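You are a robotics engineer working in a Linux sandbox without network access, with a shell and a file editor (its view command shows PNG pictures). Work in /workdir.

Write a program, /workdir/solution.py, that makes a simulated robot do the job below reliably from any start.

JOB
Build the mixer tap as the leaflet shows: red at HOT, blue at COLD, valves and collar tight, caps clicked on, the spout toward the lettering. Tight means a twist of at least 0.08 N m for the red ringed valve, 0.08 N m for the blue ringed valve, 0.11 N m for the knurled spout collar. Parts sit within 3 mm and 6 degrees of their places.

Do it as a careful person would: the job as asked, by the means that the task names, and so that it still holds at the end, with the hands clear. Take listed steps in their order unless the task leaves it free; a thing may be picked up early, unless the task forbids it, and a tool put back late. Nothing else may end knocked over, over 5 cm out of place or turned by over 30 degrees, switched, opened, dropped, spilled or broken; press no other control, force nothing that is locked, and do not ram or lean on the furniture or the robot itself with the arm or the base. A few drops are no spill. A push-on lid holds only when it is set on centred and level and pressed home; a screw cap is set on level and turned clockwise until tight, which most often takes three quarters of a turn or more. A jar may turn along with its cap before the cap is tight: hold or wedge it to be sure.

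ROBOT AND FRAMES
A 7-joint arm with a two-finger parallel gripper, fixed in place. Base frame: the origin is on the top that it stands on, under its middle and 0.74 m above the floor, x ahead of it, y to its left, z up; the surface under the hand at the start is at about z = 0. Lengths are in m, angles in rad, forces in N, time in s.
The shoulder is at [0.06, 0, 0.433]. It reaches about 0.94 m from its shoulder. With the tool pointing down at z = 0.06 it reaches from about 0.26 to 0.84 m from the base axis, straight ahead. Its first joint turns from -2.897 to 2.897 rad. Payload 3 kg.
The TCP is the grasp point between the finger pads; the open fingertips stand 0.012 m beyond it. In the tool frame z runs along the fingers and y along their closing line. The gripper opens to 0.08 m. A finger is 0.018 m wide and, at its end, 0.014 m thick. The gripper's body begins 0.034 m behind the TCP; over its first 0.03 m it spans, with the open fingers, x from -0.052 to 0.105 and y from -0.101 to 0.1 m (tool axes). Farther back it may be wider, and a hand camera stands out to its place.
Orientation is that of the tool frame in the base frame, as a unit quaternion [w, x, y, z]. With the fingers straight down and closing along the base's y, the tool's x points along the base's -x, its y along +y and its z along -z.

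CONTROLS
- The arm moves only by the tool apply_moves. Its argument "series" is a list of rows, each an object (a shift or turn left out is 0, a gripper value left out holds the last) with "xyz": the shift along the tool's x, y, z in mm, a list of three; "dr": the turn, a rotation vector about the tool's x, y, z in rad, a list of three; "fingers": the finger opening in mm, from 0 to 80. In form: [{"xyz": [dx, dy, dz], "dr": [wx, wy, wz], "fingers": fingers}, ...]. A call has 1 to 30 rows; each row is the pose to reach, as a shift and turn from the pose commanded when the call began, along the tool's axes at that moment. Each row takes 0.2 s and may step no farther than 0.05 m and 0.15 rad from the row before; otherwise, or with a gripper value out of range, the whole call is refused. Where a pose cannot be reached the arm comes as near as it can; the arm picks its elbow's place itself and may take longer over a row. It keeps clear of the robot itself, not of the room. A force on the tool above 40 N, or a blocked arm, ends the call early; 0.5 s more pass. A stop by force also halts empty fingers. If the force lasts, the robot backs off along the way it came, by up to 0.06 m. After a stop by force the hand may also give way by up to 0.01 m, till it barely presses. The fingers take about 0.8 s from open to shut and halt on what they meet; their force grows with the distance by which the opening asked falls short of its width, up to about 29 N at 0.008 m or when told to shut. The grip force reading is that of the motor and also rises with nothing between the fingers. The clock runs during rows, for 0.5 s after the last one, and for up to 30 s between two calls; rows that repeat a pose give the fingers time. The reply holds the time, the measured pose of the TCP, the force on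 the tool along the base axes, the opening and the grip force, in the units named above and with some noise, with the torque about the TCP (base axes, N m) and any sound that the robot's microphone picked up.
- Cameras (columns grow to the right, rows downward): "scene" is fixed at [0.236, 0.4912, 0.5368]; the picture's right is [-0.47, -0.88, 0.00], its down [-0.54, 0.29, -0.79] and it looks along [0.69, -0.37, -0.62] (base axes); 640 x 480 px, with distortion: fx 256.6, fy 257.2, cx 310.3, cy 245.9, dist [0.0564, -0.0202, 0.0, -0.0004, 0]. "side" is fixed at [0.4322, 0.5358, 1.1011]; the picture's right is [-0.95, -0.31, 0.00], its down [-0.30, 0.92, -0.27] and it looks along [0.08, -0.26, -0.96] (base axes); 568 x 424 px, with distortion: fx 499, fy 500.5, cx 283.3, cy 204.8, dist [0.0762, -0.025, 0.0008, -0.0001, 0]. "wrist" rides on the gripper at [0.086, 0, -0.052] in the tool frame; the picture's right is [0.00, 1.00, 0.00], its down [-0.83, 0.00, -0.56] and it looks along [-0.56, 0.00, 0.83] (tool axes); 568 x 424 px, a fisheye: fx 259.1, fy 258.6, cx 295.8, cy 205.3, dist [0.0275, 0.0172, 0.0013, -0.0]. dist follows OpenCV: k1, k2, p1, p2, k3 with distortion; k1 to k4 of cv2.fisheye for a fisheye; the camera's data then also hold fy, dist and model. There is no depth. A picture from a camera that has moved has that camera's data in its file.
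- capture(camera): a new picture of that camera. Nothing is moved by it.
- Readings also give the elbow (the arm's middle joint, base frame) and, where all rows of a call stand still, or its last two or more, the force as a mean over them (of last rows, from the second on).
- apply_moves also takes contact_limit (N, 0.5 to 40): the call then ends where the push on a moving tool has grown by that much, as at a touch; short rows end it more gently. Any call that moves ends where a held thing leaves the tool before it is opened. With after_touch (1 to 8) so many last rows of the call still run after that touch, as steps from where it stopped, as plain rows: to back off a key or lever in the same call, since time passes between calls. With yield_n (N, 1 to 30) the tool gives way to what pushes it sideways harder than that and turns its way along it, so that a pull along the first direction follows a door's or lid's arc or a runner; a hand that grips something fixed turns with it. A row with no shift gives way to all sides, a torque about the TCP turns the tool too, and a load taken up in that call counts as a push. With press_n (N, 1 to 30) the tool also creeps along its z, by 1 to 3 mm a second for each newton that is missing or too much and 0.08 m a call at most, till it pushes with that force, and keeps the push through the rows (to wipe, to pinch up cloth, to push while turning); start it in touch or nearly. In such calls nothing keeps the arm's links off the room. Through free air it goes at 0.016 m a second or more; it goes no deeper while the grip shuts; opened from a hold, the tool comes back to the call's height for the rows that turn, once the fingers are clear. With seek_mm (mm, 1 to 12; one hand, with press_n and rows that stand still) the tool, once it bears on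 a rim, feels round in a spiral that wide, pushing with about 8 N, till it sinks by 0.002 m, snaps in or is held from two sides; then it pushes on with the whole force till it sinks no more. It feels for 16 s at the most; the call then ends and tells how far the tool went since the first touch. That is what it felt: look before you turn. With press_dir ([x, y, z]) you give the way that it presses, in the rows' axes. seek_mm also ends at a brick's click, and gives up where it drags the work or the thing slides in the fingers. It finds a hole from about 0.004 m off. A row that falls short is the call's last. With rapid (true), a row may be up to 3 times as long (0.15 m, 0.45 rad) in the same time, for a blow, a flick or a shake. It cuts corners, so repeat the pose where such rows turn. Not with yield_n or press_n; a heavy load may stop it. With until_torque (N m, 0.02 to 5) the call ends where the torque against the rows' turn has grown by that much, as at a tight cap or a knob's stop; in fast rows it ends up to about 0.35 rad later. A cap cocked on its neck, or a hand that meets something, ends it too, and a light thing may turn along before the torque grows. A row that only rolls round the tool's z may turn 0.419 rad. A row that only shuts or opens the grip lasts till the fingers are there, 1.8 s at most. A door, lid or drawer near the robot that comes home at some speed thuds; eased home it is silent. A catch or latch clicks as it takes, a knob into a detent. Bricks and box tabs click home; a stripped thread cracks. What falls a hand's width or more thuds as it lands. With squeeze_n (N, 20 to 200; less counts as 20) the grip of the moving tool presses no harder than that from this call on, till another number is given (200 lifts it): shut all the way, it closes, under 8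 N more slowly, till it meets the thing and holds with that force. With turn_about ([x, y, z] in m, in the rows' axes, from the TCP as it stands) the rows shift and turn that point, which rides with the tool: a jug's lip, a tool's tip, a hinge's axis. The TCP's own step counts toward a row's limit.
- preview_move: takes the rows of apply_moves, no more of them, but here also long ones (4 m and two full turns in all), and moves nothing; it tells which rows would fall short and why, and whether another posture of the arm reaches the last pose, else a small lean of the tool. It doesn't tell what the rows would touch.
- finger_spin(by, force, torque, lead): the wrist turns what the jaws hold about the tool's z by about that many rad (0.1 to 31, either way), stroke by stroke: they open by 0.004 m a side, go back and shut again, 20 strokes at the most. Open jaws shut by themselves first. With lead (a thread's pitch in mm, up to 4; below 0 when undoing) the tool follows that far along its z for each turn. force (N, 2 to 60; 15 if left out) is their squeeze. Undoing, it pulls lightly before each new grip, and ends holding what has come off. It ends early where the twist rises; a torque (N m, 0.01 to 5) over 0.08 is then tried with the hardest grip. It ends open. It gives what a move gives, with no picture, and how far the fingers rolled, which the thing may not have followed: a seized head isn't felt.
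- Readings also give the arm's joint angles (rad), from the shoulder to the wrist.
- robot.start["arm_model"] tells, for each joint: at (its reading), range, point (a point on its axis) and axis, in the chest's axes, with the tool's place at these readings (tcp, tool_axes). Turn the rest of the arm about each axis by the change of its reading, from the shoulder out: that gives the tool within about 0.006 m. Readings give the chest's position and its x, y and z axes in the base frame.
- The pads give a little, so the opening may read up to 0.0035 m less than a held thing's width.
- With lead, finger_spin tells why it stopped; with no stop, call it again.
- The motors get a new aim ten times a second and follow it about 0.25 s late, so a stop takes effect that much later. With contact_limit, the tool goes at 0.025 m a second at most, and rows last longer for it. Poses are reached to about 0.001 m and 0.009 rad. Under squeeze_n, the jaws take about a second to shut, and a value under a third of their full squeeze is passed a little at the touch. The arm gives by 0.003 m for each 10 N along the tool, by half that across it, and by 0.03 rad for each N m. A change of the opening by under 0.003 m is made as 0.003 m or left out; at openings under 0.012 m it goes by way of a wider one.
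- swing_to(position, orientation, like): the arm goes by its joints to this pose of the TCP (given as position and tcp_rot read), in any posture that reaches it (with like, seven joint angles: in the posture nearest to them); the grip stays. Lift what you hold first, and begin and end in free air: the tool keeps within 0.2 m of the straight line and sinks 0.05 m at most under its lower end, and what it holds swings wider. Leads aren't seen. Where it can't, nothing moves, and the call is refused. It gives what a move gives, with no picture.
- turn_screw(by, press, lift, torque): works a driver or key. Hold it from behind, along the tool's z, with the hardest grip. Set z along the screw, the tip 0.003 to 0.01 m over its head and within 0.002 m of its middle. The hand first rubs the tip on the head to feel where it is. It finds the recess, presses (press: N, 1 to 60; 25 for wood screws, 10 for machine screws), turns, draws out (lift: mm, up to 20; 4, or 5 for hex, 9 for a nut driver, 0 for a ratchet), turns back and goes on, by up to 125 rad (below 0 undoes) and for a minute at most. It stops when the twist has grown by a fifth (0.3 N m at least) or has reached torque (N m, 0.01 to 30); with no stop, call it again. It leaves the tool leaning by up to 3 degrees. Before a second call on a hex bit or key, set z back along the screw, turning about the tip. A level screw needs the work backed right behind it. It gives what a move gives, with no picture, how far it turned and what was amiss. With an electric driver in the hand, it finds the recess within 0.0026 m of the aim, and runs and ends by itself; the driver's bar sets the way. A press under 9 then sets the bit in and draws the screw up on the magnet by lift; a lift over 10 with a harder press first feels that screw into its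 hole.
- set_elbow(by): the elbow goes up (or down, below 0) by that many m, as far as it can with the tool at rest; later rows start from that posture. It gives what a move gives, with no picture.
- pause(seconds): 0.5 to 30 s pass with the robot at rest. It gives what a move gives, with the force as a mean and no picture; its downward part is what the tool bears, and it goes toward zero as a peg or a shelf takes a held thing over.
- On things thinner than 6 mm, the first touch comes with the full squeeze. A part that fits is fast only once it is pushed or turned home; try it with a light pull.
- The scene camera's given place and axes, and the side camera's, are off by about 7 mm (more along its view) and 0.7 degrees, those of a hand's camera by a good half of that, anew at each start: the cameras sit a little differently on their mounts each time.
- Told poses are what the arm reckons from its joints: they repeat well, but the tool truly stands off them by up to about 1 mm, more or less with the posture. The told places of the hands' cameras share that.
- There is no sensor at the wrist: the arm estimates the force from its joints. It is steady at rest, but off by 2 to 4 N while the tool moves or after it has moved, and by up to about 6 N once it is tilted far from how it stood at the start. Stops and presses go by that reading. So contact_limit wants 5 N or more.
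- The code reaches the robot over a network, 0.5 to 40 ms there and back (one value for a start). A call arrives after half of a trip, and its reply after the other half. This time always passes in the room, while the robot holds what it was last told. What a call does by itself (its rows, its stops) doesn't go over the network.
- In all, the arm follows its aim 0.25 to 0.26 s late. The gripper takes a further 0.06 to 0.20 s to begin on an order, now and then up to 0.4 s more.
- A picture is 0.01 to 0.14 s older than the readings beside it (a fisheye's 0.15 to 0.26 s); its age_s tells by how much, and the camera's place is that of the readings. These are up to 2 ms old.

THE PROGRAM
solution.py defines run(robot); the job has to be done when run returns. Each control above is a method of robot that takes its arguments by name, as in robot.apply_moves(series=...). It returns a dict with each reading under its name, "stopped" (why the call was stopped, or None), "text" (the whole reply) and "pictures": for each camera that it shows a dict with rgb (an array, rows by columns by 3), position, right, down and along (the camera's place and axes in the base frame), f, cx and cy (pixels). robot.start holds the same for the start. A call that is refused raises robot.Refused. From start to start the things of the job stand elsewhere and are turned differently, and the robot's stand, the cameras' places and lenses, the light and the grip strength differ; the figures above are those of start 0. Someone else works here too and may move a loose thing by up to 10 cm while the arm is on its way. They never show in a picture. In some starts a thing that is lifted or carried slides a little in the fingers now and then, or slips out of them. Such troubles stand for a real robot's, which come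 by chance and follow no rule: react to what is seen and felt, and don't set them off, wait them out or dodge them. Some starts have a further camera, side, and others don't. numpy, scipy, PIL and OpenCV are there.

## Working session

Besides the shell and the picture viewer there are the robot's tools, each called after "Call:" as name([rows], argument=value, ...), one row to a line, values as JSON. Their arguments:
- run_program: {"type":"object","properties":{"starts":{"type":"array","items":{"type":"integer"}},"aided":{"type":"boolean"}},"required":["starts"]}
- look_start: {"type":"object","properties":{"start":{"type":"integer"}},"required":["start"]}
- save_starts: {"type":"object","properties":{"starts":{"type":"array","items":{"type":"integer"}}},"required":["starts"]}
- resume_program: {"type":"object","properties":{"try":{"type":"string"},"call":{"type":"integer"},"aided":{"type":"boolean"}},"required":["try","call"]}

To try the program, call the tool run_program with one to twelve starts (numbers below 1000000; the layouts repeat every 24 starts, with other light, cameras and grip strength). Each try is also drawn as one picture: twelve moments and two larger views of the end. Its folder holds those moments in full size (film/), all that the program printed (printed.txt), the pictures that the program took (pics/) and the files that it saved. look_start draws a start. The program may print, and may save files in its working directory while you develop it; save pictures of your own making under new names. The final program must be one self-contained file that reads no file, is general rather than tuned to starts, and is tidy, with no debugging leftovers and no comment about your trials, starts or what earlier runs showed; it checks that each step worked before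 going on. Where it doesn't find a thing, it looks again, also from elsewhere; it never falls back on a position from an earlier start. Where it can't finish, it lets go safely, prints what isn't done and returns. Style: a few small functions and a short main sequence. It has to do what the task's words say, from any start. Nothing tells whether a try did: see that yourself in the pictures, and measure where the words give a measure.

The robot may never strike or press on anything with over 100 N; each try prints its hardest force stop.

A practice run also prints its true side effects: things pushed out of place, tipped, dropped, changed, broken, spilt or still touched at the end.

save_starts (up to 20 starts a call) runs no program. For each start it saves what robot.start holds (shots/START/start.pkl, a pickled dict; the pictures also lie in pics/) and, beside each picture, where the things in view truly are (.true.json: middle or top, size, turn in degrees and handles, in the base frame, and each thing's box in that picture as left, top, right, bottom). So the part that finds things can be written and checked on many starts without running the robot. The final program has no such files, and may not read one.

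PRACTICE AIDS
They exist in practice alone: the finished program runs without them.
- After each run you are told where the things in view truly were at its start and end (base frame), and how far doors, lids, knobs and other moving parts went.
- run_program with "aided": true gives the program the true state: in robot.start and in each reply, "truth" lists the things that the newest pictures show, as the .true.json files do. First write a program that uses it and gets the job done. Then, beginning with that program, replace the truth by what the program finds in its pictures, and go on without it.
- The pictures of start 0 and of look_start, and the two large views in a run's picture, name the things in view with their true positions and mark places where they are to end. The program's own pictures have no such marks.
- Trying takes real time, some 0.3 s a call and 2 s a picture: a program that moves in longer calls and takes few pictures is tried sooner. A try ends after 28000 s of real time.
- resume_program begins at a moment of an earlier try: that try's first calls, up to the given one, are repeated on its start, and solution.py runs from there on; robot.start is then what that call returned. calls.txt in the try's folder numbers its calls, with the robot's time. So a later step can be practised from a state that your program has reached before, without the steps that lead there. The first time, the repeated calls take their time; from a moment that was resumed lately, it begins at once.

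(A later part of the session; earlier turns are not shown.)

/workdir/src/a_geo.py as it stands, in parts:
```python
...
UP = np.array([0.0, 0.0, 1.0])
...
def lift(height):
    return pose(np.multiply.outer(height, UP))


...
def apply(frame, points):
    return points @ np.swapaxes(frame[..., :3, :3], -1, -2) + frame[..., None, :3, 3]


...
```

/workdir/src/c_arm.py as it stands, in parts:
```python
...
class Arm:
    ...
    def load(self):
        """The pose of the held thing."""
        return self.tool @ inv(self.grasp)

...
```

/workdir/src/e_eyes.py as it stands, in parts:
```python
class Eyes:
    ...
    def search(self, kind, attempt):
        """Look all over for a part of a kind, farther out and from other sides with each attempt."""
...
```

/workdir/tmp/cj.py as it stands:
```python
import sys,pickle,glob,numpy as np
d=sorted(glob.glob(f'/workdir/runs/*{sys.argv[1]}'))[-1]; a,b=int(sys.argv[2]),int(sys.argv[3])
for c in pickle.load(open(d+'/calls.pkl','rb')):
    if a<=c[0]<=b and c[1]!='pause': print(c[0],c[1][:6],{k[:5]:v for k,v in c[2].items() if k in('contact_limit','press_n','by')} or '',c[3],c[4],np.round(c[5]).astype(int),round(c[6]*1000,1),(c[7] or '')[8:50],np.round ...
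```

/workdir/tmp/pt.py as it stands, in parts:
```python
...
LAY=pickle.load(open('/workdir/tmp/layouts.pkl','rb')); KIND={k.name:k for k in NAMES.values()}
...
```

Call:
run_program(starts=[142,143,144,145,146,147,148,149,150,151,152,156], aided=true)

```text
start 142: the program ran to its end; ended at 1026 s after 534 calls; force stops 1, the hardest at 40 N; side effects: none; picture: runs/056_start142/film.png
truly, at the start (base frame, m): valve shroud middle [0.654, 0.334, 0.012], turned 117.0 degrees; cross handle middle [0.756, 0.134, 0.009], turned -47.0 degrees; valve shroud middle [0.444, 0.136, 0.012], turned -159.0 degrees; cross handle middle [0.295, -0.012, 0.009], turned 5.0 degrees; spout bush middle [0.52, 0.264, 0.02], turned 157.0 degrees; swan neck spout middle [0.487, -0.156, 0.106], turned -45.0 degrees; red ringed valve middle [0.63, 0.051, 0.011], turned -63.0 degrees; red handle cap middle [0.678, 0.271, 0.007], turned 39.0 degrees; blue ringed valve middle [0.638, -0.068, 0.011], turned 128.0 degrees; blue handle cap middle [0.454, -0.09, 0.007], turned 78.0 degrees; knurled spout collar middle [0.364, -0.119, 0.014], turned -8.0 degrees; leaflet middle [0.827, -0.071, 0.133], turned -135.0 degrees
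truly, at the end (base frame, m): valve shroud middle [0.608, 0.155, 0.086], turned 121.0 degrees; cross handle middle [0.609, 0.156, 0.107], turned -45.0 degrees; valve shroud middle [0.48, 0.028, 0.086], turned 170.0 degrees; cross handle middle [0.481, 0.028, 0.107], turned 44.0 degrees; spout bush middle [0.545, 0.092, 0.07], turned 135.0 degrees; swan neck spout middle [0.501, 0.135, 0.162], turned -134.0 degrees; red ringed valve middle [0.608, 0.156, 0.089], turned -15.0 degrees; red handle cap middle [0.608, 0.156, 0.123], turned 38.0 degrees; blue ringed valve middle [0.481, 0.028, 0.089], turned -91.0 degrees; blue handle cap middle [0.481, 0.028, 0.123], turned 94.0 degrees; knurled spout collar middle [0.544, 0.092, 0.082], turned 7.0 degrees
Trying again: the shroud is not where it was
The tap is built. | cpu 98

start 143: the program ran to its end; ended at 956 s after 504 calls; force stops 0; side effects: none; picture: runs/056_start143/film.png
truly, at the start (base frame, m): valve shroud middle [0.355, 0.147, 0.012], turned 172.0 degrees; cross handle middle [0.21, 0.195, 0.009], turned 71.0 degrees; valve shroud middle [0.781, 0.316, 0.012], turned -84.0 degrees; cross handle middle [0.52, 0.076, 0.009], turned -23.0 degrees; spout bush middle [0.42, 0.422, 0.02], turned 177.0 degrees; swan neck spout middle [0.766, 0.405, 0.106], turned 90.0 degrees; red ringed valve middle [0.49, 0.465, 0.011], turned 93.0 degrees; red handle cap middle [0.299, 0.312, 0.007], turned 21.0 degrees; blue ringed valve middle [0.572, 0.445, 0.011], turned -90.0 degrees; blue handle cap middle [0.716, 0.357, 0.007], turned 110.0 degrees; knurled spout collar middle [0.804, 0.164, 0.014], turned 180.0 degrees
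truly, at the end (base frame, m): valve shroud middle [0.46, 0.27, 0.086], turned -158.0 degrees; cross handle middle [0.46, 0.27, 0.107], turned 92.0 degrees; valve shroud middle [0.641, 0.27, 0.086], turned -130.0 degrees; cross handle middle [0.64, 0.27, 0.107], turned -90.0 degrees; spout bush middle [0.55, 0.27, 0.07], turned 133.0 degrees; swan neck spout middle [0.55, 0.21, 0.163], turned 1.0 degrees; red ringed valve middle [0.46, 0.27, 0.089], turned -15.0 degrees; red handle cap middle [0.46, 0.27, 0.123], turned 8.0 degrees; blue ringed valve middle [0.64, 0.27, 0.089], turned -158.0 degrees; blue handle cap middle [0.64, 0.27, 0.123], turned 95.0 degrees; knurled spout collar middle [0.55, 0.27, 0.082], turned -146.0 degrees; leaflet middle [0.485, 0.585, 0.133], turned -4.0 degrees
The tap is built. | cpu 71

start 144: the program ran to its end; ended at 901 s after 487 calls; force stops 0; side effects: none; picture: runs/056_start144/film.png
truly, at the start (base frame, m): valve shroud middle [0.819, 0.31, 0.012], turned -178.0 degrees; cross handle middle [0.708, 0.453, 0.009], turned 49.0 degrees; valve shroud middle [0.316, 0.303, 0.012], turned -147.0 degrees; cross handle middle [0.381, 0.237, 0.009], turned 45.0 degrees; spout bush middle [0.459, 0.339, 0.02], turned -56.0 degrees; swan neck spout middle [0.522, -0.05, 0.106], turned -45.0 degrees; red ringed valve middle [0.735, 0.102, 0.011], turned -57.0 degrees; red handle cap middle [0.726, 0.382, 0.007], turned -12.0 degrees; blue ringed valve middle [0.631, 0.118, 0.011], turned -40.0 degrees; blue handle cap middle [0.415, -0.009, 0.007], turned -33.0 degrees; knurled spout collar middle [0.435, -0.167, 0.014], turned 111.0 degrees
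truly, at the end (base frame, m): valve shroud middle [0.643, 0.262, 0.086], turned 156.0 degrees; cross handle middle [0.643, 0.262, 0.107], turned 46.0 degrees; valve shroud middle [0.517, 0.134, 0.086], turned 153.0 degrees; cross handle middle [0.517, 0.135, 0.107], turned -46.0 degrees; spout bush middle [0.58, 0.198, 0.071], turned -101.0 degrees; swan neck spout middle [0.538, 0.242, 0.163], turned -136.0 degrees; red ringed valve middle [0.643, 0.262, 0.089], turned 19.0 degrees; red handle cap middle [0.643, 0.262, 0.123], turned -58.0 degrees; blue ringed valve middle [0.516, 0.134, 0.089], turned 45.0 degrees; blue handle cap middle [0.516, 0.134, 0.123], turned -63.0 degrees; knurled spout collar middle [0.58, 0.198, 0.082], turned 171.0 degrees
Trying again: the handle is not where it was
The tap is built. | cpu 76

start 145: the program ran to its end; ended at 1007 s after 530 calls; force stops 0; side effects: none; picture: runs/056_start145/film.png
truly, at the start (base frame, m): valve shroud middle [0.524, 0.169, 0.012], turned 124.0 degrees; cross handle middle [0.521, -0.006, 0.009], turned 56.0 degrees; valve shroud middle [0.583, 0.556, 0.012], turned 102.0 degrees; cross handle middle [0.649, 0.272, 0.009], turned 119.0 degrees; spout bush middle [0.334, 0.095, 0.02], turned 143.0 degrees; swan neck spout middle [0.468, 0.545, 0.106], turned 135.0 degrees; red ringed valve middle [0.388, 0.395, 0.011], turned -32.0 degrees; red handle cap middle [0.267, 0.078, 0.007], turned 152.0 degrees; blue ringed valve middle [0.429, 0.44, 0.011], turned -20.0 degrees; blue handle cap middle [0.57, 0.478, 0.007], turned 1.0 degrees; knurled spout collar middle [0.725, 0.439, 0.014], turned -168.0 degrees; leaflet middle [0.139, 0.469, 0.133], turned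 51.0 degrees
truly, at the end (base frame, m): valve shroud middle [0.346, 0.233, 0.086], turned 151.0 degrees; cross handle middle [0.347, 0.233, 0.107], turned 135.0 degrees; valve shroud middle [0.474, 0.361, 0.086], turned 162.0 degrees; cross handle middle [0.474, 0.36, 0.107], turned 135.0 degrees; spout bush middle [0.41, 0.297, 0.07], turned 148.0 degrees; swan neck spout middle [0.452, 0.254, 0.163], turned 45.0 degrees; red ringed valve middle [0.347, 0.233, 0.089], turned -135.0 degrees; red handle cap middle [0.347, 0.233, 0.123], turned 151.0 degrees; blue ringed valve middle [0.474, 0.361, 0.089], turned -105.0 degrees; blue handle cap middle [0.474, 0.361, 0.123], turned 46.0 degrees; knurled spout collar middle [0.41, 0.297, 0.082], turned 89.0 degrees; leaflet middle [0.139, 0.469, 0.133], turned 51.0 degrees
The tap is built. | cpu 100

start 146: the program ran to its end; ended at 958 s after 491 calls; force stops 0; side effects: none; picture: runs/056_start146/film.png
truly, at the start (base frame, m): valve shroud middle [0.468, 0.34, 0.012], turned 32.0 degrees; cross handle middle [0.839, 0.177, 0.009], turned 109.0 degrees; valve shroud middle [0.331, -0.104, 0.012], turned 106.0 degrees; cross handle middle [0.354, 0.216, 0.009], turned 94.0 degrees; spout bush middle [0.639, 0.379, 0.02], turned -57.0 degrees; swan neck spout middle [0.558, -0.086, 0.106], turned -45.0 degrees; red ringed valve middle [0.705, -0.039, 0.011], turned 94.0 degrees; red handle cap middle [0.778, 0.4, 0.007], turned 37.0 degrees; blue ringed valve middle [0.622, 0.05, 0.011], turned -40.0 degrees; blue handle cap middle [0.485, -0.023, 0.007], turned 147.0 degrees; knurled spout collar middle [0.356, -0.009, 0.014], turned 111.0 degrees
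truly, at the end (base frame, m): valve shroud middle [0.679, 0.227, 0.086], turned 32.0 degrees; cross handle middle [0.679, 0.227, 0.107], turned 47.0 degrees; valve shroud middle [0.551, 0.099, 0.086], turned 150.0 degrees; cross handle middle [0.552, 0.099, 0.107], turned 43.0 degrees; spout bush middle [0.615, 0.162, 0.071], turned -58.0 degrees; swan neck spout middle [0.572, 0.204, 0.163], turned -134.0 degrees; red ringed valve middle [0.679, 0.226, 0.089], turned 16.0 degrees; red handle cap middle [0.679, 0.226, 0.123], turned 23.0 degrees; blue ringed valve middle [0.552, 0.099, 0.089], turned 45.0 degrees; blue handle cap middle [0.552, 0.099, 0.123], turned 162.0 degrees; knurled spout collar middle [0.615, 0.163, 0.082], turned 127.0 degrees
The tap is built. | cpu 88

start 147: the program ran to its end; ended at 1102 s after 570 calls; force stops 0; side effects: none; picture: runs/056_start147/film.png
truly, at the start (base frame, m): valve shroud middle [0.758, -0.303, 0.012], turned 28.0 degrees; cross handle middle [0.796, -0.166, 0.009], turned -180.0 degrees; valve shroud middle [0.09, -0.317, 0.012], turned -116.0 degrees; cross handle middle [0.221, -0.255, 0.009], turned -111.0 degrees; spout bush middle [0.616, -0.102, 0.02], turned -88.0 degrees; swan neck spout middle [0.234, -0.405, 0.106], turned -90.0 degrees; red ringed valve middle [0.545, -0.377, 0.011], turned 37.0 degrees; red handle cap middle [0.577, -0.147, 0.007], turned 140.0 degrees; blue ringed valve middle [0.416, -0.446, 0.011], turned 87.0 degrees; blue handle cap middle [0.221, -0.324, 0.007], turned 103.0 degrees; knurled spout collar middle [0.124, -0.215, 0.014], turned -28.0 degrees; leaflet middle [0.637, -0.605, 0.133], turned -178.0 degrees
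truly, at the end (base frame, m): valve shroud middle [0.539, -0.271, 0.086], turned 89.0 degrees; cross handle middle [0.54, -0.27, 0.107], turned 179.0 degrees; valve shroud middle [0.36, -0.27, 0.086], turned -1.0 degrees; cross handle middle [0.36, -0.271, 0.107], turned -90.0 degrees; spout bush middle [0.45, -0.271, 0.07], turned -133.0 degrees; swan neck spout middle [0.45, -0.21, 0.163], turned 180.0 degrees; red ringed valve middle [0.54, -0.27, 0.089], turned 127.0 degrees; red handle cap middle [0.54, -0.27, 0.123], turned 127.0 degrees; blue ringed valve middle [0.36, -0.27, 0.089], turned -136.0 degrees; blue handle cap middle [0.36, -0.27, 0.123], turned 118.0 degrees; knurled spout collar middle [0.45, -0.27, 0.082], turned 17.0 degrees
Trying again: the shroud slipped out of the fingers
Trying again: there is no free way for the hand
The tap is built. | cpu 130

start 148: the program ran to its end; ended at 1201 s after 640 calls; force stops 0; side effects: none; picture: runs/056_start148/film.png
truly, at the start (base frame, m): valve shroud middle [0.404, 0.18, 0.012], turned -82.0 degrees; cross handle middle [0.489, 0.085, 0.009], turned -51.0 degrees; valve shroud middle [0.696, 0.094, 0.012], turned -75.0 degrees; cross handle middle [0.658, 0.005, 0.009], turned -176.0 degrees; spout bush middle [0.269, 0.252, 0.02], turned -36.0 degrees; swan neck spout middle [0.816, 0.355, 0.106], turned 90.0 degrees; red ringed valve middle [0.52, 0.407, 0.011], turned 117.0 degrees; red handle cap middle [0.366, 0.365, 0.007], turned -136.0 degrees; blue ringed valve middle [0.698, 0.402, 0.011], turned -115.0 degrees; blue handle cap middle [0.847, 0.185, 0.007], turned 124.0 degrees; knurled spout collar middle [0.825, 0.002, 0.014], turned 76.0 degrees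; leaflet middle [0.515, 0.547, 0.133], turned -1.0 degrees
truly, at the end (base frame, m): valve shroud middle [0.511, 0.22, 0.086], turned -83.0 degrees; cross handle middle [0.51, 0.22, 0.107], turned 0.0 degrees; valve shroud middle [0.69, 0.22, 0.086], turned -60.0 degrees; cross handle middle [0.69, 0.22, 0.107], turned -180.0 degrees; spout bush middle [0.6, 0.22, 0.07], turned -70.0 degrees; swan neck spout middle [0.601, 0.16, 0.163], turned 1.0 degrees; red ringed valve middle [0.51, 0.22, 0.089], turned 0.0 degrees; red handle cap middle [0.51, 0.22, 0.123], turned 179.0 degrees; blue ringed valve middle [0.69, 0.22, 0.089], turned -150.0 degrees; blue handle cap middle [0.69, 0.22, 0.123], turned 94.0 degrees; knurled spout collar middle [0.6, 0.22, 0.082], turned 162.0 degrees
solution.py:1206: RuntimeWarning: divide by zero encountered in log
  bands = np.log([sample(picture.tone + 15, picture.project(apply(places, radius * rim + 31 * UP))) for radius in (12.5, 14.5, 16.5, 18.5)])
Trying again: the collar slipped out of the fingers
Trying again: the spout slipped out of the fingers
The tap is built. | cpu 159

start 149: the program ran to its end; ended at 876 s after 483 calls; force stops 0; side effects: none; picture: runs/056_start149/film.png
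truly, at the start (base frame, m): valve shroud middle [0.456, 0.039, 0.012], turned -152.0 degrees; cross handle middle [0.275, 0.305, 0.009], turned -148.0 degrees; valve shroud middle [0.544, 0.061, 0.012], turned -57.0 degrees; cross handle middle [0.74, 0.133, 0.009], turned -86.0 degrees; spout bush middle [0.409, 0.102, 0.02], turned -21.0 degrees; swan neck spout middle [0.716, 0.355, 0.106], turned 90.0 degrees; red ringed valve middle [0.465, 0.399, 0.011], turned 93.0 degrees; red handle cap middle [0.275, 0.167, 0.007], turned -114.0 degrees; blue ringed valve middle [0.531, 0.31, 0.011], turned -90.0 degrees; blue handle cap middle [0.775, 0.266, 0.007], turned 148.0 degrees; knurled spout collar middle [0.792, 0.031, 0.014], turned -42.0 degrees; leaflet middle [0.34, 0.557, 0.133], turned -4.0 degrees
truly, at the end (base frame, m): valve shroud middle [0.41, 0.22, 0.086], turned -138.0 degrees; cross handle middle [0.41, 0.22, 0.107], turned -180.0 degrees; valve shroud middle [0.59, 0.22, 0.086], turned -42.0 degrees; cross handle middle [0.59, 0.22, 0.107], turned -91.0 degrees; spout bush middle [0.5, 0.221, 0.071], turned -30.0 degrees; swan neck spout middle [0.5, 0.159, 0.163], turned 0.0 degrees; red ringed valve middle [0.41, 0.22, 0.089], turned 15.0 degrees; red handle cap middle [0.41, 0.22, 0.123], turned -129.0 degrees; blue ringed valve middle [0.59, 0.22, 0.089], turned -134.0 degrees; blue handle cap middle [0.59, 0.22, 0.123], turned 132.0 degrees; knurled spout collar middle [0.5, 0.22, 0.082], turned -75.0 degrees
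The tap is built. | cpu 68

start 150: the program ran to its end; ended at 909 s after 488 calls; force stops 0; side effects: none; picture: runs/056_start150/film.png
truly, at the start (base frame, m): valve shroud middle [0.405, 0.422, 0.012], turned -67.0 degrees; cross handle middle [0.728, 0.254, 0.009], turned -144.0 degrees; valve shroud middle [0.288, -0.028, 0.012], turned 125.0 degrees; cross handle middle [0.353, 0.221, 0.009], turned 129.0 degrees; spout bush middle [0.786, 0.437, 0.02], turned -52.0 degrees; swan neck spout middle [0.452, -0.121, 0.106], turned -45.0 degrees; red ringed valve middle [0.646, 0.116, 0.011], turned 81.0 degrees; red handle cap middle [0.762, 0.37, 0.007], turned -35.0 degrees; blue ringed valve middle [0.545, 0.037, 0.011], turned -63.0 degrees; blue handle cap middle [0.378, -0.072, 0.007], turned 106.0 degrees; knurled spout collar middle [0.299, -0.187, 0.014], turned -61.0 degrees; leaflet middle [0.789, -0.073, 0.133], turned -137.0 degrees
truly, at the end (base frame, m): valve shroud middle [0.573, 0.19, 0.086], turned -112.0 degrees; cross handle middle [0.573, 0.191, 0.107], turned -134.0 degrees; valve shroud middle [0.446, 0.064, 0.086], turned 140.0 degrees; cross handle middle [0.445, 0.063, 0.107], turned 137.0 degrees; spout bush middle [0.509, 0.127, 0.07], turned 172.0 degrees; swan neck spout middle [0.466, 0.17, 0.163], turned -135.0 degrees; red ringed valve middle [0.573, 0.191, 0.089], turned -138.0 degrees; red handle cap middle [0.573, 0.191, 0.123], turned -21.0 degrees; blue ringed valve middle [0.445, 0.064, 0.089], turned 46.0 degrees; blue handle cap middle [0.445, 0.064, 0.123], turned 150.0 degrees; knurled spout collar middle [0.509, 0.127, 0.082], turned -31.0 degrees
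The tap is built. | cpu 76

start 151: the program ran to its end; ended at 903 s after 498 calls; force stops 0; side effects: none; picture: runs/056_start151/film.png
truly, at the start (base frame, m): valve shroud middle [0.776, 0.122, 0.012], turned 138.0 degrees; cross handle middle [0.577, 0.389, 0.009], turned 174.0 degrees; valve shroud middle [0.396, -0.196, 0.012], turned 7.0 degrees; cross handle middle [0.522, 0.291, 0.009], turned 74.0 degrees; spout bush middle [0.827, 0.328, 0.02], turned -136.0 degrees; swan neck spout middle [0.522, -0.121, 0.106], turned -45.0 degrees; red ringed valve middle [0.704, 0.06, 0.051], turned -135.0 degrees; red handle cap middle [0.841, 0.286, 0.007], turned -146.0 degrees; blue ringed valve middle [0.7, -0.013, 0.011], turned 117.0 degrees; blue handle cap middle [0.362, 0.029, 0.007], turned -126.0 degrees; knurled spout collar middle [0.328, 0.099, 0.014], turned -161.0 degrees
truly, at the end (base frame, m): valve shroud middle [0.644, 0.191, 0.086], turned 108.0 degrees; cross handle middle [0.644, 0.191, 0.107], turned 136.0 degrees; valve shroud middle [0.516, 0.063, 0.086], turned 87.0 degrees; cross handle middle [0.516, 0.063, 0.107], turned 46.0 degrees; spout bush middle [0.58, 0.127, 0.071], turned 105.0 degrees; swan neck spout middle [0.536, 0.169, 0.162], turned -134.0 degrees; red ringed valve middle [0.643, 0.191, 0.089], turned -105.0 degrees; red handle cap middle [0.643, 0.191, 0.123], turned -177.0 degrees; blue ringed valve middle [0.516, 0.064, 0.089], turned -89.0 degrees; blue handle cap middle [0.516, 0.064, 0.123], turned -127.0 degrees; knurled spout collar middle [0.58, 0.127, 0.082], turned -160.0 degrees
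Trying again: the shroud is not where it was
The tap is built. | cpu 79

start 152: the program ran to its end; ended at 1041 s after 554 calls; force stops 1, the hardest at 40 N; side effects: none; picture: runs/056_start152/film.png
truly, at the start (base frame, m): valve shroud middle [0.11, 0.45, 0.012], turned 42.0 degrees; cross handle middle [0.189, 0.141, 0.009], turned -91.0 degrees; valve shroud middle [0.734, 0.361, 0.012], turned -5.0 degrees; cross handle middle [0.499, 0.175, 0.009], turned 81.0 degrees; spout bush middle [0.403, 0.158, 0.02], turned 150.0 degrees; swan neck spout middle [0.616, 0.455, 0.106], turned 90.0 degrees; red ringed valve middle [0.39, 0.512, 0.011], turned 111.0 degrees; red handle cap middle [0.145, 0.286, 0.007], turned 101.0 degrees; blue ringed valve middle [0.442, 0.516, 0.011], turned -56.0 degrees; blue handle cap middle [0.661, 0.389, 0.007], turned -42.0 degrees; knurled spout collar middle [0.657, 0.302, 0.014], turned 27.0 degrees; leaflet middle [0.331, 0.653, 0.133], turned -4.0 degrees
truly, at the end (base frame, m): valve shroud middle [0.31, 0.32, 0.086], turned 12.0 degrees; cross handle middle [0.49, 0.32, 0.107], turned -88.0 degrees; valve shroud middle [0.491, 0.319, 0.086], turned 86.0 degrees; cross handle middle [0.31, 0.32, 0.107], turned 90.0 degrees; spout bush middle [0.4, 0.321, 0.071], turned 150.0 degrees; swan neck spout middle [0.4, 0.259, 0.162], turned 0.0 degrees; red ringed valve middle [0.31, 0.32, 0.089], turned 4.0 degrees; red handle cap middle [0.31, 0.32, 0.123], turned 85.0 degrees; blue ringed valve middle [0.49, 0.32, 0.089], turned -103.0 degrees; blue handle cap middle [0.49, 0.32, 0.123], turned -73.0 degrees; knurled spout collar middle [0.4, 0.32, 0.082], turned 60.0 degrees
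Trying again: the handle slipped out of the fingers
The tap is built. | cpu 91

start 156: the program ran to its end; ended at 964 s after 512 calls; force stops 0; side effects: none; picture: runs/056_start156/film.png
truly, at the start (base frame, m): valve shroud middle [0.25, 0.021, 0.012], turned -132.0 degrees; cross handle middle [0.236, -0.064, 0.009], turned -167.0 degrees; valve shroud middle [0.704, 0.296, 0.012], turned 167.0 degrees; cross handle middle [0.621, 0.036, 0.009], turned -92.0 degrees; spout bush middle [0.248, 0.274, 0.02], turned 164.0 degrees; swan neck spout middle [0.566, 0.305, 0.106], turned 90.0 degrees; red ringed valve middle [0.355, 0.262, 0.011], turned 112.0 degrees; red handle cap middle [0.15, 0.232, 0.007], turned -156.0 degrees; blue ringed valve middle [0.394, 0.261, 0.035], turned 99.0 degrees; blue handle cap middle [0.63, 0.127, 0.007], turned -35.0 degrees; knurled spout collar middle [0.748, 0.091, 0.014], turned -140.0 degrees; leaflet middle [0.277, 0.51, 0.133], turned 1.0 degrees
truly, at the end (base frame, m): valve shroud middle [0.26, 0.17, 0.086], turned -75.0 degrees; cross handle middle [0.26, 0.17, 0.107], turned -88.0 degrees; valve shroud middle [0.44, 0.17, 0.086], turned -133.0 degrees; cross handle middle [0.44, 0.17, 0.107], turned -90.0 degrees; spout bush middle [0.35, 0.17, 0.071], turned 150.0 degrees; swan neck spout middle [0.349, 0.109, 0.162], turned -1.0 degrees; red ringed valve middle [0.26, 0.17, 0.089], turned -15.0 degrees; red handle cap middle [0.26, 0.17, 0.123], turned 173.0 degrees; blue ringed valve middle [0.44, 0.17, 0.089], turned 47.0 degrees; blue handle cap middle [0.44, 0.17, 0.123], turned -1.0 degrees; knurled spout collar middle [0.35, 0.17, 0.082], turned -58.0 degrees
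Trying again: the collar slipped out of the fingers
The tap is built. | cpu 75
```

```bash
cd /workdir/tmp; for s in 142 152 147 148; do echo "== $s"; grep -n -B3 -A3 "passed its limit\|no free way\|spout slipped" ../runs/056_start$s/log.txt | cut -c1-190; done
```

```text
== 142
170-[88]DBG hand 0.69 [-3.6 -0.2  1.4] [ 0.2 -1.2  0. ]
171-DBG aim [0.3 0.4 0.6]
172-DBG foot [ 0.6  0.1 26.3] tilt 2 [ 0.1  0.5  0.1  2.4 -0.   0.3  1.7]
173:DBG event apply_moves call 442 820.9 None stopped in row 8: the force on the tool passed its limit at 40 N (the readings are from af [544.  93.  93.]
174:DBG seek [-0.4 -1.5 -2.3] stopped in row 8: the force on the tool passed its limit at 40 N (the readings are from after the stop); the commanded pose is now the measured one
175-[89]DBG hand 0.62 [-0.   0.2  0.1] [ 0.  -0.2 -0. ]
176-[90]DBG aim [0.1 0.5 0.8]
177-DBG height -0.5 0.73
== 152
176-[97]DBG hand 0.67 [ 0.2 -0.6 -0.5] [ 0.2 -0.3  0. ]
177-[98]DBG hand 0.6 [ 0.6  0.2 -0.1] [-0.   0.2  0. ]
178-DBG aim [-0.4  0.4  0.2]
179:DBG event apply_moves call 491 881.6 None stopped in row 8: the force on the tool passed its limit at 40 N (the readings are from af [399. 320.  96.]
180-DBG foot [-0.2  0.2  0.6] tilt 0 [ 0.8  0.5 -0.   2.4  0.1  0.2  0.4]
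181-[99]DBG hand 0.64 [-0.3 -0.5  0.2] [ 0.3  0.1 -0. ]
182-[100]DBG aim [ 0.4 -0.1  0.4]
== 147
84-[59]DBG refit shroud 0.6 [-0.7  0.1  0. ]
85-DBG grip shroud 39.4 40 cost 5.7 tilt 45 [-0.4  0.8 -0.3  2.6 -2.2  0.7  0.4]
86-[60]DBG hand 0.63 [-1.4 -0.4 -0.6] [-0.2 -5.7  0.1]
87:Trying again: there is no free way for the hand
88-[61]DBG hand 0.66 [0.5 0.2 0.2] [-0.  -0.4  0. ]
89-DBG laid shroud [449. -69.  16.] 12 3.3
90-DBG == shroud at COLD 669.1
== 148
183-[120]DBG refit spout 0.61 [ 1.6 -0.7 -1.2]
184-DBG grip spout 20.8 22 cost 3.8 tilt 9 [ 0.5  1.2 -0.   0.8 -0.1  1.   0.5]
185-DBG event apply_moves call 573 1104.6 None stopped in row 2: the held thing left the tool; the commanded pose is now the measured one [804. 354. 254.]
186:Trying again: the spout slipped out of the fingers
187-DBG == spout 1107.4
188-[121][122]DBG spouts [np.float64(0.56), np.float64(0.49), np.float64(0.32)]
189-[123][124]DBG spout 0.51 [np.float64(0.49), np.float64(0.46)] [810. 355. 133.] [-2.6  0.6  0.1]
```

```bash
cd /workdir/tmp; sed -n 160,175p ../runs/056_start142/log.txt | cut -c1-150; python3 cj.py 056_start142 425 445; echo; python3 cj.py 056_start152 486 493;  sed -n 186,205p ../runs/056_start148/log.txt | cut -c1-150; sed -n 72,100p ../runs/056_start147/log.txt | cut -c1-150
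```

```text
[83]DBG hand 0.68 [ 1.3 -0.3 -1.1] [ 0.1 -0.4 -0. ]
[84]DBG hand 0.67 [ 0.  -0.  -0.5] [-0.1 -0.5 -0. ]
DBG aim [0.3 0.4 0.6]
DBG foot [-0.2  0.4 29.1] tilt 1 [ 0.1  0.5  0.1  2.4 -0.   0.3  1.8]
[85]DBG hand 0.68 [ 0.3 -0.3 -0.2] [0.2 0.3 0. ]
[86]DBG hand 0.67 [ 0.3 -0.   0.2] [ 0.1 -0.   0. ]
DBG aim [0.3 0.4 0.6]
DBG foot [ 0.5  0.2 30. ] tilt 1 [ 0.1  0.5  0.1  2.4 -0.   0.3  1.8]
DBG seek [-6.5 -2.6 29.2] None
[87]DBG hand 0.63 [-0.6 -0.3  0.3] [0.2 0.1 0. ]
[88]DBG hand 0.69 [-3.6 -0.2  1.4] [ 0.2 -1.2  0. ]
DBG aim [0.3 0.4 0.6]
DBG foot [ 0.6  0.1 26.3] tilt 2 [ 0.1  0.5  0.1  2.4 -0.   0.3  1.7]
DBG event apply_moves call 442 820.9 None stopped in row 8: the force on the tool passed its limit at 40 N (the readings are from af [544.  93.  93.]
DBG seek [-0.4 -1.5 -2.3] stopped in row 8: the force on the tool passed its limit at 40 N (the readings are from after the stop); the commanded pose 
[89]DBG hand 0.62 [-0.   0.2  0.1] [ 0.  -0.2 -0. ]
427 apply_ {'conta': 12} 1 [544.8  90.3 125. ] [0 1 0] 23.5  [ 0.1  0.5  0.1  2.4 -0.   0.3  1.8] line<settle
428 apply_ {'conta': 6} 11 [544.9  90.2 123.7] [0 1 0] 23.5 in row 2: the force on the tool changed by [ 0.1  0.5  0.1  2.4 -0.   0.3  1.8] line<lower
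429 apply_ {'conta': 6} 11 [545.1  90.4 123.5] [-1  0  0] 23.5 in row 2: the force on the tool changed by [ 0.1  0.5  0.1  2.4 -0.   0.3  1.8] line<lower
430 apply_ {'press': 9} 8 [537.6  91.4 122.7] [ 0 -4 10] 23.5  [ 0.1  0.5  0.1  2.4 -0.   0.3  1.8] push<insert<put_on
433 apply_  1 [537.2  92.7 138.8] [0 1 1] 23.5  [ 0.1  0.4  0.1  2.4 -0.   0.3  1.8] line<insert
434 apply_  1 [544.7  90.6 143.4] [0 1 0] 23.5  [ 0.1  0.4  0.1  2.4 -0.   0.3  1.8] pass_through<travel
437 apply_ {'conta': 12} 1 [544.6  93.2 127.2] [ 0 -1  0] 23.5  [ 0.1  0.5  0.1  2.4 -0.   0.3  1.8] line<settle
438 apply_ {'conta': 12} 1 [544.7  94.2 127.1] [0 0 1] 23.5  [ 0.1  0.5  0.1  2.4 -0.   0.3  1.7] line<settle
439 apply_ {'conta': 12} 1 [544.7  94.1 127.1] [0 0 1] 23.5  [ 0.1  0.5  0.1  2.4 -0.   0.3  1.7] line<settle
440 apply_ {'conta': 6} 12 [545.5  93.7 121.6] [ 0 -1  2] 23.5 in row 4: the force on the tool changed by [ 0.1  0.5  0.1  2.4 -0.   0.3  1.7] line<lower
441 apply_ {'conta': 6} 10 [545.5  93.6 121.6] [0 0 1] 23.5 in row 2: the force on the tool changed by [ 0.1  0.5  0.1  2.4 -0.   0.3  1.7] line<lower
442 apply_ {'press': 9} 8 [543.8  92.7  93. ] [1 0 0] 23.5 in row 8: the force on the tool passed its [ 0.1  0.6  0.1  2.4 -0.   0.2  1.7] push<insert<put_on
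445 apply_  2 [543.8  92.8  93. ] [1 0 0] 41.5  [ 0.1  0.6  0.1  2.4 -0.   0.2  1.7] fingers<let_go<put_on

487 apply_  18 [399.5 320.2 132.2] [1 0 0] 40.3  [ 0.8  0.4 -0.   2.5  0.1  0.3  0.4] pass_through<travel
490 apply_ {'conta': 12} 1 [399.7 320.1 115.6] [1 0 0] 40.3  [ 0.8  0.5 -0.   2.5  0.1  0.2  0.4] line<settle
491 apply_ {'conta': 6} 8 [399.2 320.1  95.6] [ 0 -2  1] 40.3 in row 8: the force on the tool passed its [ 0.8  0.5 -0.   2.4  0.1  0.2  0.4] line<lower
Trying again: the spout slipped out of the fingers
DBG == spout 1107.4
[121][122]DBG spouts [np.float64(0.56), np.float64(0.49), np.float64(0.32)]
[123][124]DBG spout 0.51 [np.float64(0.49), np.float64(0.46)] [810. 355. 133.] [-2.6  0.6  0.1]
DBG swivel -91.3 [-137.   159.8  -56.9] [-2.1  3.6 91.3]
[125]DBG refit spout 0.63 [-1.6 -3.   0.8]
DBG grip spout 21.0 22 cost 4.1 tilt 16 [ 0.5  1.1 -0.   1.1 -0.1  0.8  0.5]
[126]DBG hand 0.38 [ 2.8 -0.5 -1.6] [ 0.2  1.  -0. ]
[127]DBG hand 0.4 [ 2.5 -1.3 -1.5] [ 0.4  0.9 -0. ]
[128]DBG hand 0.38 [ 1.6 -0.8 -0.9] [ 0.3  0.6 -0. ]
[129]DBG aim [ 0.5 -0.4 -0.3]
DBG foot [-0.3 -0.2 -4.2] tilt 18 [ 0.7  0.4 -0.3  2.1 -0.3  0.7  1.7]
[130][131]DBG spout 0.57 [np.float64(0.52), np.float64(0.55)] [623. 174. 189.] [-0.4 -1.2  0.1]
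DBG swivel -27.6 [-1.8  0.2  0.6] [-0.6  4.4 27.5]
[132]DBG refit spout 0.56 [ 0.  -0.4  0.1]
DBG grip spout 20.8 22 cost 0.2 tilt 4 [ 0.5  0.4 -0.2  2.1  0.2  0.7  1.2]
[133][134]DBG spout 0.58 [np.float64(0.55), np.float64(0.53)] [600. 168. 190.] [1.  1.5 0.7]
DBG swivel -0.4 [-0.4  0.8  0.7] [0.2 3.7 0.4]
The tap is built.
DBG end [('shroud', 0, -83.0, 74), ('handle', 0, 0.0, 98), ('shroud', 0, -60.0, 74), ('handle', 0, -180.0, 98), ('bush', 1, -70.0, 50), ('spout', 4, 1
[46][47]DBG found shroud 0.8 [  90. -317.   16.] 0
DBG plan 2.3 inf
[48]DBG refit shroud 0.81 [-0.1  0.1  0. ]
DBG grip shroud 38.6 40 cost 2.3 tilt 32 [-1.2  0.7 -0.3  2.4  1.1  0.8 -0.2]
[49]DBG hand 0.66 [ 0.6 -0.3 -0.3] [ 0.3 -0.   0.2]
DBG event apply_moves call 247 546.0 thud stopped in row 11: the held thing left the tool; the commanded pose is now the measured on [ 150. -346.  232
Trying again: the shroud slipped out of the fingers
DBG == shroud at COLD 548.9
[50][51][52][53]DBG elbow 173 173
[54][55][56]DBG new shroud [ 177. -262.   20.] 0.38
[57][58]DBG found shroud 0.6 [ 178. -263.   20.] 1
DBG plan inf 5.7
[59]DBG refit shroud 0.6 [-0.7  0.1  0. ]
DBG grip shroud 39.4 40 cost 5.7 tilt 45 [-0.4  0.8 -0.3  2.6 -2.2  0.7  0.4]
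[60]DBG hand 0.63 [-1.4 -0.4 -0.6] [-0.2 -5.7  0.1]
Trying again: there is no free way for the hand
[61]DBG hand 0.66 [0.5 0.2 0.2] [-0.  -0.4  0. ]
DBG laid shroud [449. -69.  16.] 12 3.3
DBG == shroud at COLD 669.1
[62][63]DBG found shroud 0.73 [450. -62.  16.] 0
DBG plan 2.0 inf
[64]DBG refit shroud 0.69 [0.1 0.2 0. ]
DBG grip shroud 38.4 40 cost 2.0 tilt 0 [-0.2  0.7  0.   2.5  0.2 -0.1 -1.7]
[65]DBG hand 0.7 [ 0.   0.5 -0.2] [ 0. -0. -0.]
[66]DBG hand 0.7 [ 0.1 -0.1  3.7] [0.  0.3 0. ]
DBG aim [ 0.5  0.3 -0.6]
DBG foot [0.3 0.1 0.4] tilt 0 [-0.6  0.5 -0.1  2.6  0.3  0.1 -2.3]
[67]DBG hand 0.61 [ 0.4  0.3 -0.4] [-0.4  0.3  0. ]
[68]DBG aim [ 0.6  0.3 -0.5]
```

```bash
cd /workdir/tmp; cat > t42.py <<'E'
import glob,re,collections,sys
C=collections.Counter(); F=collections.defaultdict(list); n=0
for d in sorted(glob.glob('/workdir/runs/0*_start*')):
    r=int(d.split('/')[-1][:3])
    if r not in map(int,sys.argv[1:]): continue
    n+=1; s=open(d+'/log.txt').read()
    for l in s.splitlines():
        l=re.sub(r'^(\[\d+\])+','',l)
        if l.startswith(('Trying','Stopped')): C[l[:70]]+=1
        if l.startswith('DBG =='): step=l[7:].rsplit(' ',1)[0].split(' at')[0]
        if l.startswith('DBG foot'):
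            v=[float(x) for x in re.search(r'\[(.*?)\]',l).group(1).split()]; F[step].append((v[2],d[-7:]))
print(n)
for k,v in C.most_common(): print(v,k)
for k,v in F.items(): print(k,len(v),[(z,d) for z,d in v if z>2.5])
E
python3 t42.py 45 46 50 51 56
```

```text
60
11 Trying again: the hand met something
11 Trying again: there is no room to grip the blue valve
7 Trying again: there is no room to grip the red cap
7 Trying again: there is no free way for the hand
6 Trying again: the handle slipped out of the fingers
6 Trying again: the spout lies where it cannot be gripped
5 Trying again: the shroud slipped out of the fingers
5 Trying again: the shroud is not where it was
4 Trying again: the shroud is nowhere to be seen
3 Trying again: the red valve slipped out of the fingers
3 Trying again: the spout slipped out of the fingers
3 Trying again: the collar slipped out of the fingers
3 Trying again: the arm cannot rise from where it is
2 Trying again: the fingers did not get round the shroud
1 Trying again: the blue cap is not where it was
1 Trying again: the bush slipped out of the fingers
1 Stopped: there is no room to grip the blue valve. Not done: blue valve
1 Trying again: the blue valve slipped out of the fingers
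1 Trying again: the red cap is not where it was
1 Trying again: the red cap slipped out of the fingers
1 Trying again: the blue valve does not get tight
1 Trying again: the fingers did not get round the red valve
1 Stopped: the spout lies where it cannot be gripped. Not done: spout
1 Stopped: the shroud is nowhere to be seen. Not done: shroud at COLD, s
1 Stopped: there is no room to grip the red cap. Not done: red cap at HO
1 Stopped: there is no free way for the hand. Not done: bush, collar, sp
1 Trying again: the handle is not where it was
red valve 61 [(5.9, 'tart130'), (6.9, 'tart130')]
blue valve 65 [(6.5, 'tart103'), (6.7, 'tart126'), (10.8, 'tart126'), (10.5, 'tart130'), (10.1, 'tart130'), (6.7, 'tart133'), (7.2, 'tart133'), (6.5, 'tart142'), (10.6, 'tart142'), (10.9, 'tart151'), (10.9, 'tart151')]
shroud 117 [(4.3, 'tart107'), (26.6, 'tart141')]
handle 124 [(21.9, 'tart100'), (22.8, 'tart105'), (22.9, 'tart119'), (22.2, 'tart108'), (23.4, 'tart129'), (3.1, 'tart141'), (22.2, 'tart144'), (23.7, 'tart150'), (7.9, 'tart150')]
red cap 58 []
blue cap 59 [(3.3, 'tart100')]
bush 82 [(29.0, 'tart100'), (31.0, 'tart100'), (29.1, 'tart101'), (29.5, 'tart101'), (29.4, 'tart105'), (30.7, 'tart105'), (29.1, 'tart106'), (29.8, 'tart106'), (28.7, 'tart108'), (30.5, 'tart108'), (4.3, 'tart111'), (30.1, 'tart112'), (30.6, 'tart112'), (29.2, 'tart115'), (11.1, 'tart115'), (29.5, 'tart116'), (28.9, 'tart116'), (30.5, 'tart117'), (30.5, 'tart117'), (30.7, 'tart122'), (31.1, 'tart122'), (30.0, 'tart123'), (29.9, 'tart123'), (29.0, 'tart125'), (29.8, 'tart125'), (29.2, 'tart128'), (28.7, 'tart131'), (29.7, 'tart131'), (29.3, 'tart133'), (30.1, 'tart133'), (29.0, 'tart140'), (29.0, 'tart140'), (29.1, 'tart142'), (30.0, 'tart142'), (26.3, 'tart142'), (29.3, 'tart143'), (30.3, 'tart143'),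 (29.7, 'tart144'), (29.4, 'tart144'), (18.0, 'tart145'), (29.7, 'tart145'), (27.2, 'tart148'), (29.7, 'tart148'), (28.9, 'tart149'), (30.3, 'tart149'), (29.2, 'tart152'), (29.7, 'tart156'), (30.1, 'tart156')]
collar 57 [(5.2, 'tart100')]
spout 62 [(4.8, 'tart106'), (31.2, 'tart119'), (32.4, 'tart119'), (32.7, 'tart119'), (32.7, 'tart119'), (32.9, 'tart119'), (32.7, 'tart119'), (3.7, 'tart119'), (5.2, 'tart120'), (3.0, 'tart122'), (2.9, 'tart129'), (31.1, 'tart131'), (10.0, 'tart131'), (7.5, 'tart144'), (2.6, 'tart147')]
```

```bash
cd /workdir/tmp; cat > t43.py <<'E'
from st import *
import glob
np.set_printoptions(suppress=True,precision=1,linewidth=200)
for d in sorted(glob.glob('/workdir/runs/05[016]_start*')):
    log=pickle.load(open(d+'/log.pkl','rb')); s=open(d+'/log.txt').read()
    if 'The tap is built' not in s: continue
    end={t['name']:t for t in log[-1]['truth']}
    if 'knurled spout collar' not in end: continue
    c=np.array(end['knurled spout collar']['centre'])*1000
    out=[]
    for k,l in enumerate(log):
        st=l['state']
        if st and st['held']=='bush' and 'insert' in l['tag'] and l['truth']:
            t=[t for t in l['truth'] if t['name']=='spout bush']
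            if t:
                p=np.array(t[0]['centre'])*1000; est=(st['tool']@inv(st['grasp'])@lift(20))[:3,3]
                R=st['tool'][:3,:3]
                out.append(f"z{p[2]:.0f} true{(R.T@(p-c))[:2]} est-true{(R.T@(est-p))[:2]} t{t[0]['tilt']}")
    print(d[-7:],' | '.join(out[1:4]))
E
python3 t43.py
```

```text
tart120 z71 true[ 0.1 -1.1] est-true[-1.7 -0.2] t1
tart121 z72 true[-1.6  0. ] est-true[-0.6  0. ] t1
tart122 z100 true[-2.4  0.5] est-true[ 1.7 -0.3] t1 | z119 true[-2.4  0.7] est-true[1.6 0.1] t1 | z70 true[-0.1 -0. ] est-true[2.2 0.1] t1
tart123 z100 true[-0.6 -0.6] est-true[1.  1.1] t1 | z120 true[-0.7  0. ] est-true[0.9 0.8] t1 | z70 true[-0.9 -0.6] est-true[1.9 0.5] t1
tart124 z71 true[-2.   0.1] est-true[0.4 0.3] t3
tart125 z99 true[-0.7  0.4] est-true[ 0.3 -0.3] t2 | z119 true[-1.2 -0.9] est-true[0.3 0. ] t2 | z70 true[0.2 0.1] est-true[0.1 0.3] t1
tart126 z70 true[-6.2 -0. ] est-true[ 0.3 -1.2] t0
tart127 z70 true[-6.   0.3] est-true[1.9 0.1] t0
tart128 z99 true[-0.4 -0.8] est-true[0.9 0.3] t1 | z119 true[-0.9  0.4] est-true[ 0.7 -0.4] t1 | z70 true[-0.9 -0.7] est-true[0.8 0.8] t1
tart129 z70 true[-0.9 -0.4] est-true[0.5 0.1] t1
tart138 z70 true[-0. -0.] est-true[ 0.5 -0.4] t0
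tart162 z70 true[-1.1 -0.9] est-true[1.6 0. ] t1
tart131 z99 true[-3.7  0.6] est-true[-0.1 -1.3] t1 | z119 true[-7.5 -0.2] est-true[ 0.4 -0.4] t1 | z70 true[ 2. -0.] est-true[ 0.5 -0.6] t1
tart133 z99 true[-0.9 -0.5] est-true[ 0.8 -0.2] t1 | z119 true[-1.2 -1.1] est-true[ 1.  -0.3] t1 | z70 true[-0.3  0.1] est-true[ 1.5 -0.8] t1
tart134 z71 true[0. 0.] est-true[1.  0.7] t0
tart136 z70 true[-2.9  0.8] est-true[ 2.4 -0.3] t1
tart137 z70 true[0.  0.1] est-true[-0.8  1.2] t0
tart139 z71 true[-0.1  0. ] est-true[ 0.1 -0.9] t1
tart140 z100 true[-1.1  0.7] est-true[ 1.2 -0.2] t1 | z119 true[-1.3 -0.4] est-true[0.5 0.6] t2 | z70 true[ 0.1 -0.1] est-true[ 0.9 -0.1] t1
tart186 z70 true[0.2 0.1] est-true[-0.1  0.8] t0
tart142 z99 true[-0.6  0.9] est-true[ 2.  -0.5] t2 | z120 true[-0.5  1.1] est-true[ 1.5 -0.3] t1 | z100 true[-0.7 -6.9] est-true[2.7 0.5] t2
tart143 z100 true[-1.1 -0. ] est-true[ 1.2 -0.5] t1 | z119 true[-1.4 -1.1] est-true[1.1 0.3] t1 | z70 true[-0.2 -0. ] est-true[ 0.9 -0.8] t0
tart144 z100 true[-1.1  0.4] est-true[ 2.3 -0.6] t2 | z119 true[-2.1 -0.3] est-true[3.1 0. ] t1 | z70 true[ 0.2 -0.1] est-true[ 3.  -0.2] t0
tart145 z89 true[0. 0.] est-true[ 1.5 -0.5] t1 | z121 true[-1.   0.1] est-true[ 0.9 -0.7] t2 | z70 true[ 0.2 -0.1] est-true[ 2.6 -1. ] t1
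tart146 z71 true[ 0.2 -0.2] est-true[-0.9 -0.4] t1
tart147 z70 true[-0.2  0. ] est-true[ 1.6 -0.2] t1
tart148 z99 true[2.9 0.2] est-true[ 0.8 -1. ] t1 | z120 true[ 6.4 -1.2] est-true[ 1.6 -0.2] t1 | z70 true[-2.1 -0.1] est-true[ 2.5 -0.9] t1
tart149 z99 true[-0.6  0.5] est-true[0.3 0. ] t1 | z120 true[-0.8 -0.1] est-true[0.5 0.3] t1 | z70 true[-0.2  0.1] est-true[1. 1.] t0
tart150 z70 true[-7.2  0.2] est-true[ 0.8 -1. ] t0
tart151 z70 true[-6.   0.4] est-true[ 1.5 -0.5] t1
tart152 z99 true[-1.1  0.1] est-true[ 3. -0.] t1 | z120 true[-2.2  0.2] est-true[ 3.  -0.4] t1 | z70 true[-0.2  0. ] est-true[ 2.2 -0.1] t1
tart156 z99 true[ 1.6 -0. ] est-true[1.7 0.2] t1 | z120 true[ 4.2 -0.8] est-true[1.8 0.3] t1 | z70 true[-1.9  0.1] est-true[1.3 1.4] t0
```

```bash
cd /workdir/tmp; cat > t44.py <<'E'
from pt import *
np.set_printoptions(suppress=True,precision=0,linewidth=220)
for s in range(24):
    tap,leaf,T=LAY[s]; I=inv(tap)
    o=f"{s:2d} tap{tap[:2,3]} yaw{np.degrees(np.arctan2(tap[1,0],tap[0,0])):5.0f} leaf{(I@leaf)[:2,3] if leaf is not None else None} "
    for n,p in T:
        q=I@p
        if 'valve' in n: o+=f"| {n[0]}{apply(q,34*UP[None])[0]} t{np.degrees(np.arccos(np.clip(q[2,2],-1,1))):.0f} y{np.degrees(np.arctan2(q[1,2],q[0,2])):.0f} "
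    print(o)
import collections
D=collections.defaultdict(list)
for s in range(24):
    tap,leaf,T=LAY[s]
    for i,(n,p) in enumerate(T): D[(i,n)].append((inv(tap)@p)[:2,3])
for k,v in D.items(): v=np.array(v); print(k,len(v),v.min(0),v.max(0))
E
python3 t44.py; ls *.py | tr '\n' ' '
```

```text
 0 tap[580. 200.] yaw -135 leaf[-72. 232.] | r[-41. 179.  11.] t90 y-12 | b[21. 94. 11.] t90 y5 
 1 tap[410. 300.] yaw   45 leaf[-62. 216.] | r[52. 83. 11.] t90 y-167 | b[113.  86.  11.] t90 y-155 
 2 tap[620. 160.] yaw -135 leaf[-15. 227.] | r[ 81. 200.  11.] t90 y139 | b[76. 79. 11.] t90 y5 
 3 tap[ 450. -270.] yaw -180 leaf[-184.  239.] | r[-95. 107.  11.] t90 y127 | b[ 34. 176.  11.] t90 y177 
 4 tap[600. 220.] yaw    0 leaf[-87. 231.] | r[-80. 187.  11.] t90 y27 | b[ 98. 182.  11.] t90 y155 
 5 tap[500. 220.] yaw    0 leaf[-167.  241.] | r[-35. 179.  11.] t90 y3 | b[32. 90. 11.] t90 y-180 
 6 tap[510. 130.] yaw -135 leaf[-57. 245.] | r[-86. 106.  11.] t90 y126 | b[41. 91. 11.] t90 y-18 
 7 tap[580. 130.] yaw -135 leaf[-108.  240.] | r[-38. 137.  50.] t0 y0 | b[ 17. 186.  11.] t90 y162 
 8 tap[400. 320.] yaw    0 leaf[-76. 237.] | r[-10. 192.  11.] t90 y21 | b[ 42. 196.  11.] t90 y-146 
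 9 tap[580. 130.] yaw -135 leaf[-82. 252.] | r[-57. 191.  11.] t90 y-30 | b[ 37. 193.  11.] t90 y154 
10 tap[600. 120.] yaw    0 leaf[-132.  234.] | r[ 15. 187.  11.] t90 y-35 | b[ 30. 135.  50.] t0 y0 
11 tap[320. 300.] yaw  -90 leaf[-134.  244.] | r[-31. 187.  11.] t90 y-150 | b[  8. 181.  11.] t90 y-159 
12 tap[350. 170.] yaw    0 leaf[-71. 244.] | r[ 5. 92. 11.] t90 y22 | b[44. 91. 34.] t0 y0 
13 tap[510.  60.] yaw -135 leaf[-35. 240.] | r[ -3. 206.  11.] t90 y-104 | b[ 64. 194.  11.] t90 y156 
14 tap[340. 440.] yaw   45 leaf[-173.  241.] | r[-47.  86.  11.] t90 y-6 | b[101. 180.  11.] t90 y-7 
15 tap[540. 230.] yaw -135 leaf[-153.  226.] | r[-18. 179.  11.] t90 y8 | b[ 24. 136.  50.] t0 y0 
16 tap[450. 270.] yaw    0 leaf[-170.  236.] | r[-41. 180.  11.] t90 y164 | b[ 51. 216.  11.] t90 y-142 
17 tap[500. 320.] yaw    0 leaf[-187.  212.] | r[-40. 135.  50.] t0 y0 | b[ 36. 232.  11.] t90 y94 
18 tap[320. 500.] yaw  -90 leaf[-158.  230.] | r[-10.  84.  11.] t90 y179 | b[26. 98. 26.] t55 y-71 
19 tap[320. 400.] yaw  -90 leaf[-178.  210.] | r[-0. 85. 11.] t90 y3 | b[ 90. 183.  11.] t90 y162 
20 tap[400. 320.] yaw    0 leaf[-25. 199.] | r[-40.  84.  11.] t90 y-3 | b[26. 94. 11.] t90 y178 
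21 tap[580. 200.] yaw -135 leaf[-76. 231.] | r[-43. 182.  11.] t90 y179 | b[46. 86. 11.] t90 y180 
22 tap[540.  90.] yaw -135 leaf[-89. 221.] | r[-37.  91.  11.] t90 y-18 | b[ 43. 181.  11.] t90 y173 
23 tap[550. 270.] yaw    0 leaf[-72. 219.] | r[-60. 195.  11.] t90 y3 | b[ 22. 175.  11.] t90 y-180 
(0, 'shroud') 24 [-359. -281.] [-12. 197.]
(1, 'handle') 24 [-346. -295.] [-47. 143.]
(2, 'shroud') 24 [ -76. -260.] [433. 126.]
(3, 'handle') 24 [ -73. -246.] [395. 102.]
(4, 'bush') 24 [-449. -184.] [  4. 152.]
(5, 'spout') 24 [155. 130.] [163. 137.]
(6, 'red valve') 24 [-111.   78.] [107. 239.]
(7, 'red cap') 24 [-348. -123.] [-120.  146.]
(8, 'blue valve') 24 [-12.  76.] [144. 237.]
(9, 'blue cap') 24 [166. -83.] [280.  87.]
(10, 'collar') 24 [ 200. -247.] [448. 157.]
a.py c1.py c2.py c3.py c4_tail.py c5_tail.py c6.py c7.py cal.py calls.py cj.py data.py dig.py e.py e1.py e2.py e3.py e4.py e5.py e6.py ed.py kfind.py last.py lay.py lib0.py m.py m2.py mc.py mklay.py p3.py plan_test.py pt.py pt2.py res.py st.py t1.py t10.py t11.py t12.py t13.py t14.py t15.py t16.py t17.py t18.py t19.py t2.py t20.py t21.py t22.py t23.py t24.py t25.py t26.py t27.py t28.py t29.py t3.py t30.py t31.py t32.py t33.py t34.py t35.py t36.py t37.py t4.py t40.py t41.py t42.py t43.py t44.py t5.py t6.py t7.py t8.py t9.py tr.py v1.py v2.py v3.py v4.py vis.py vt.py 
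```

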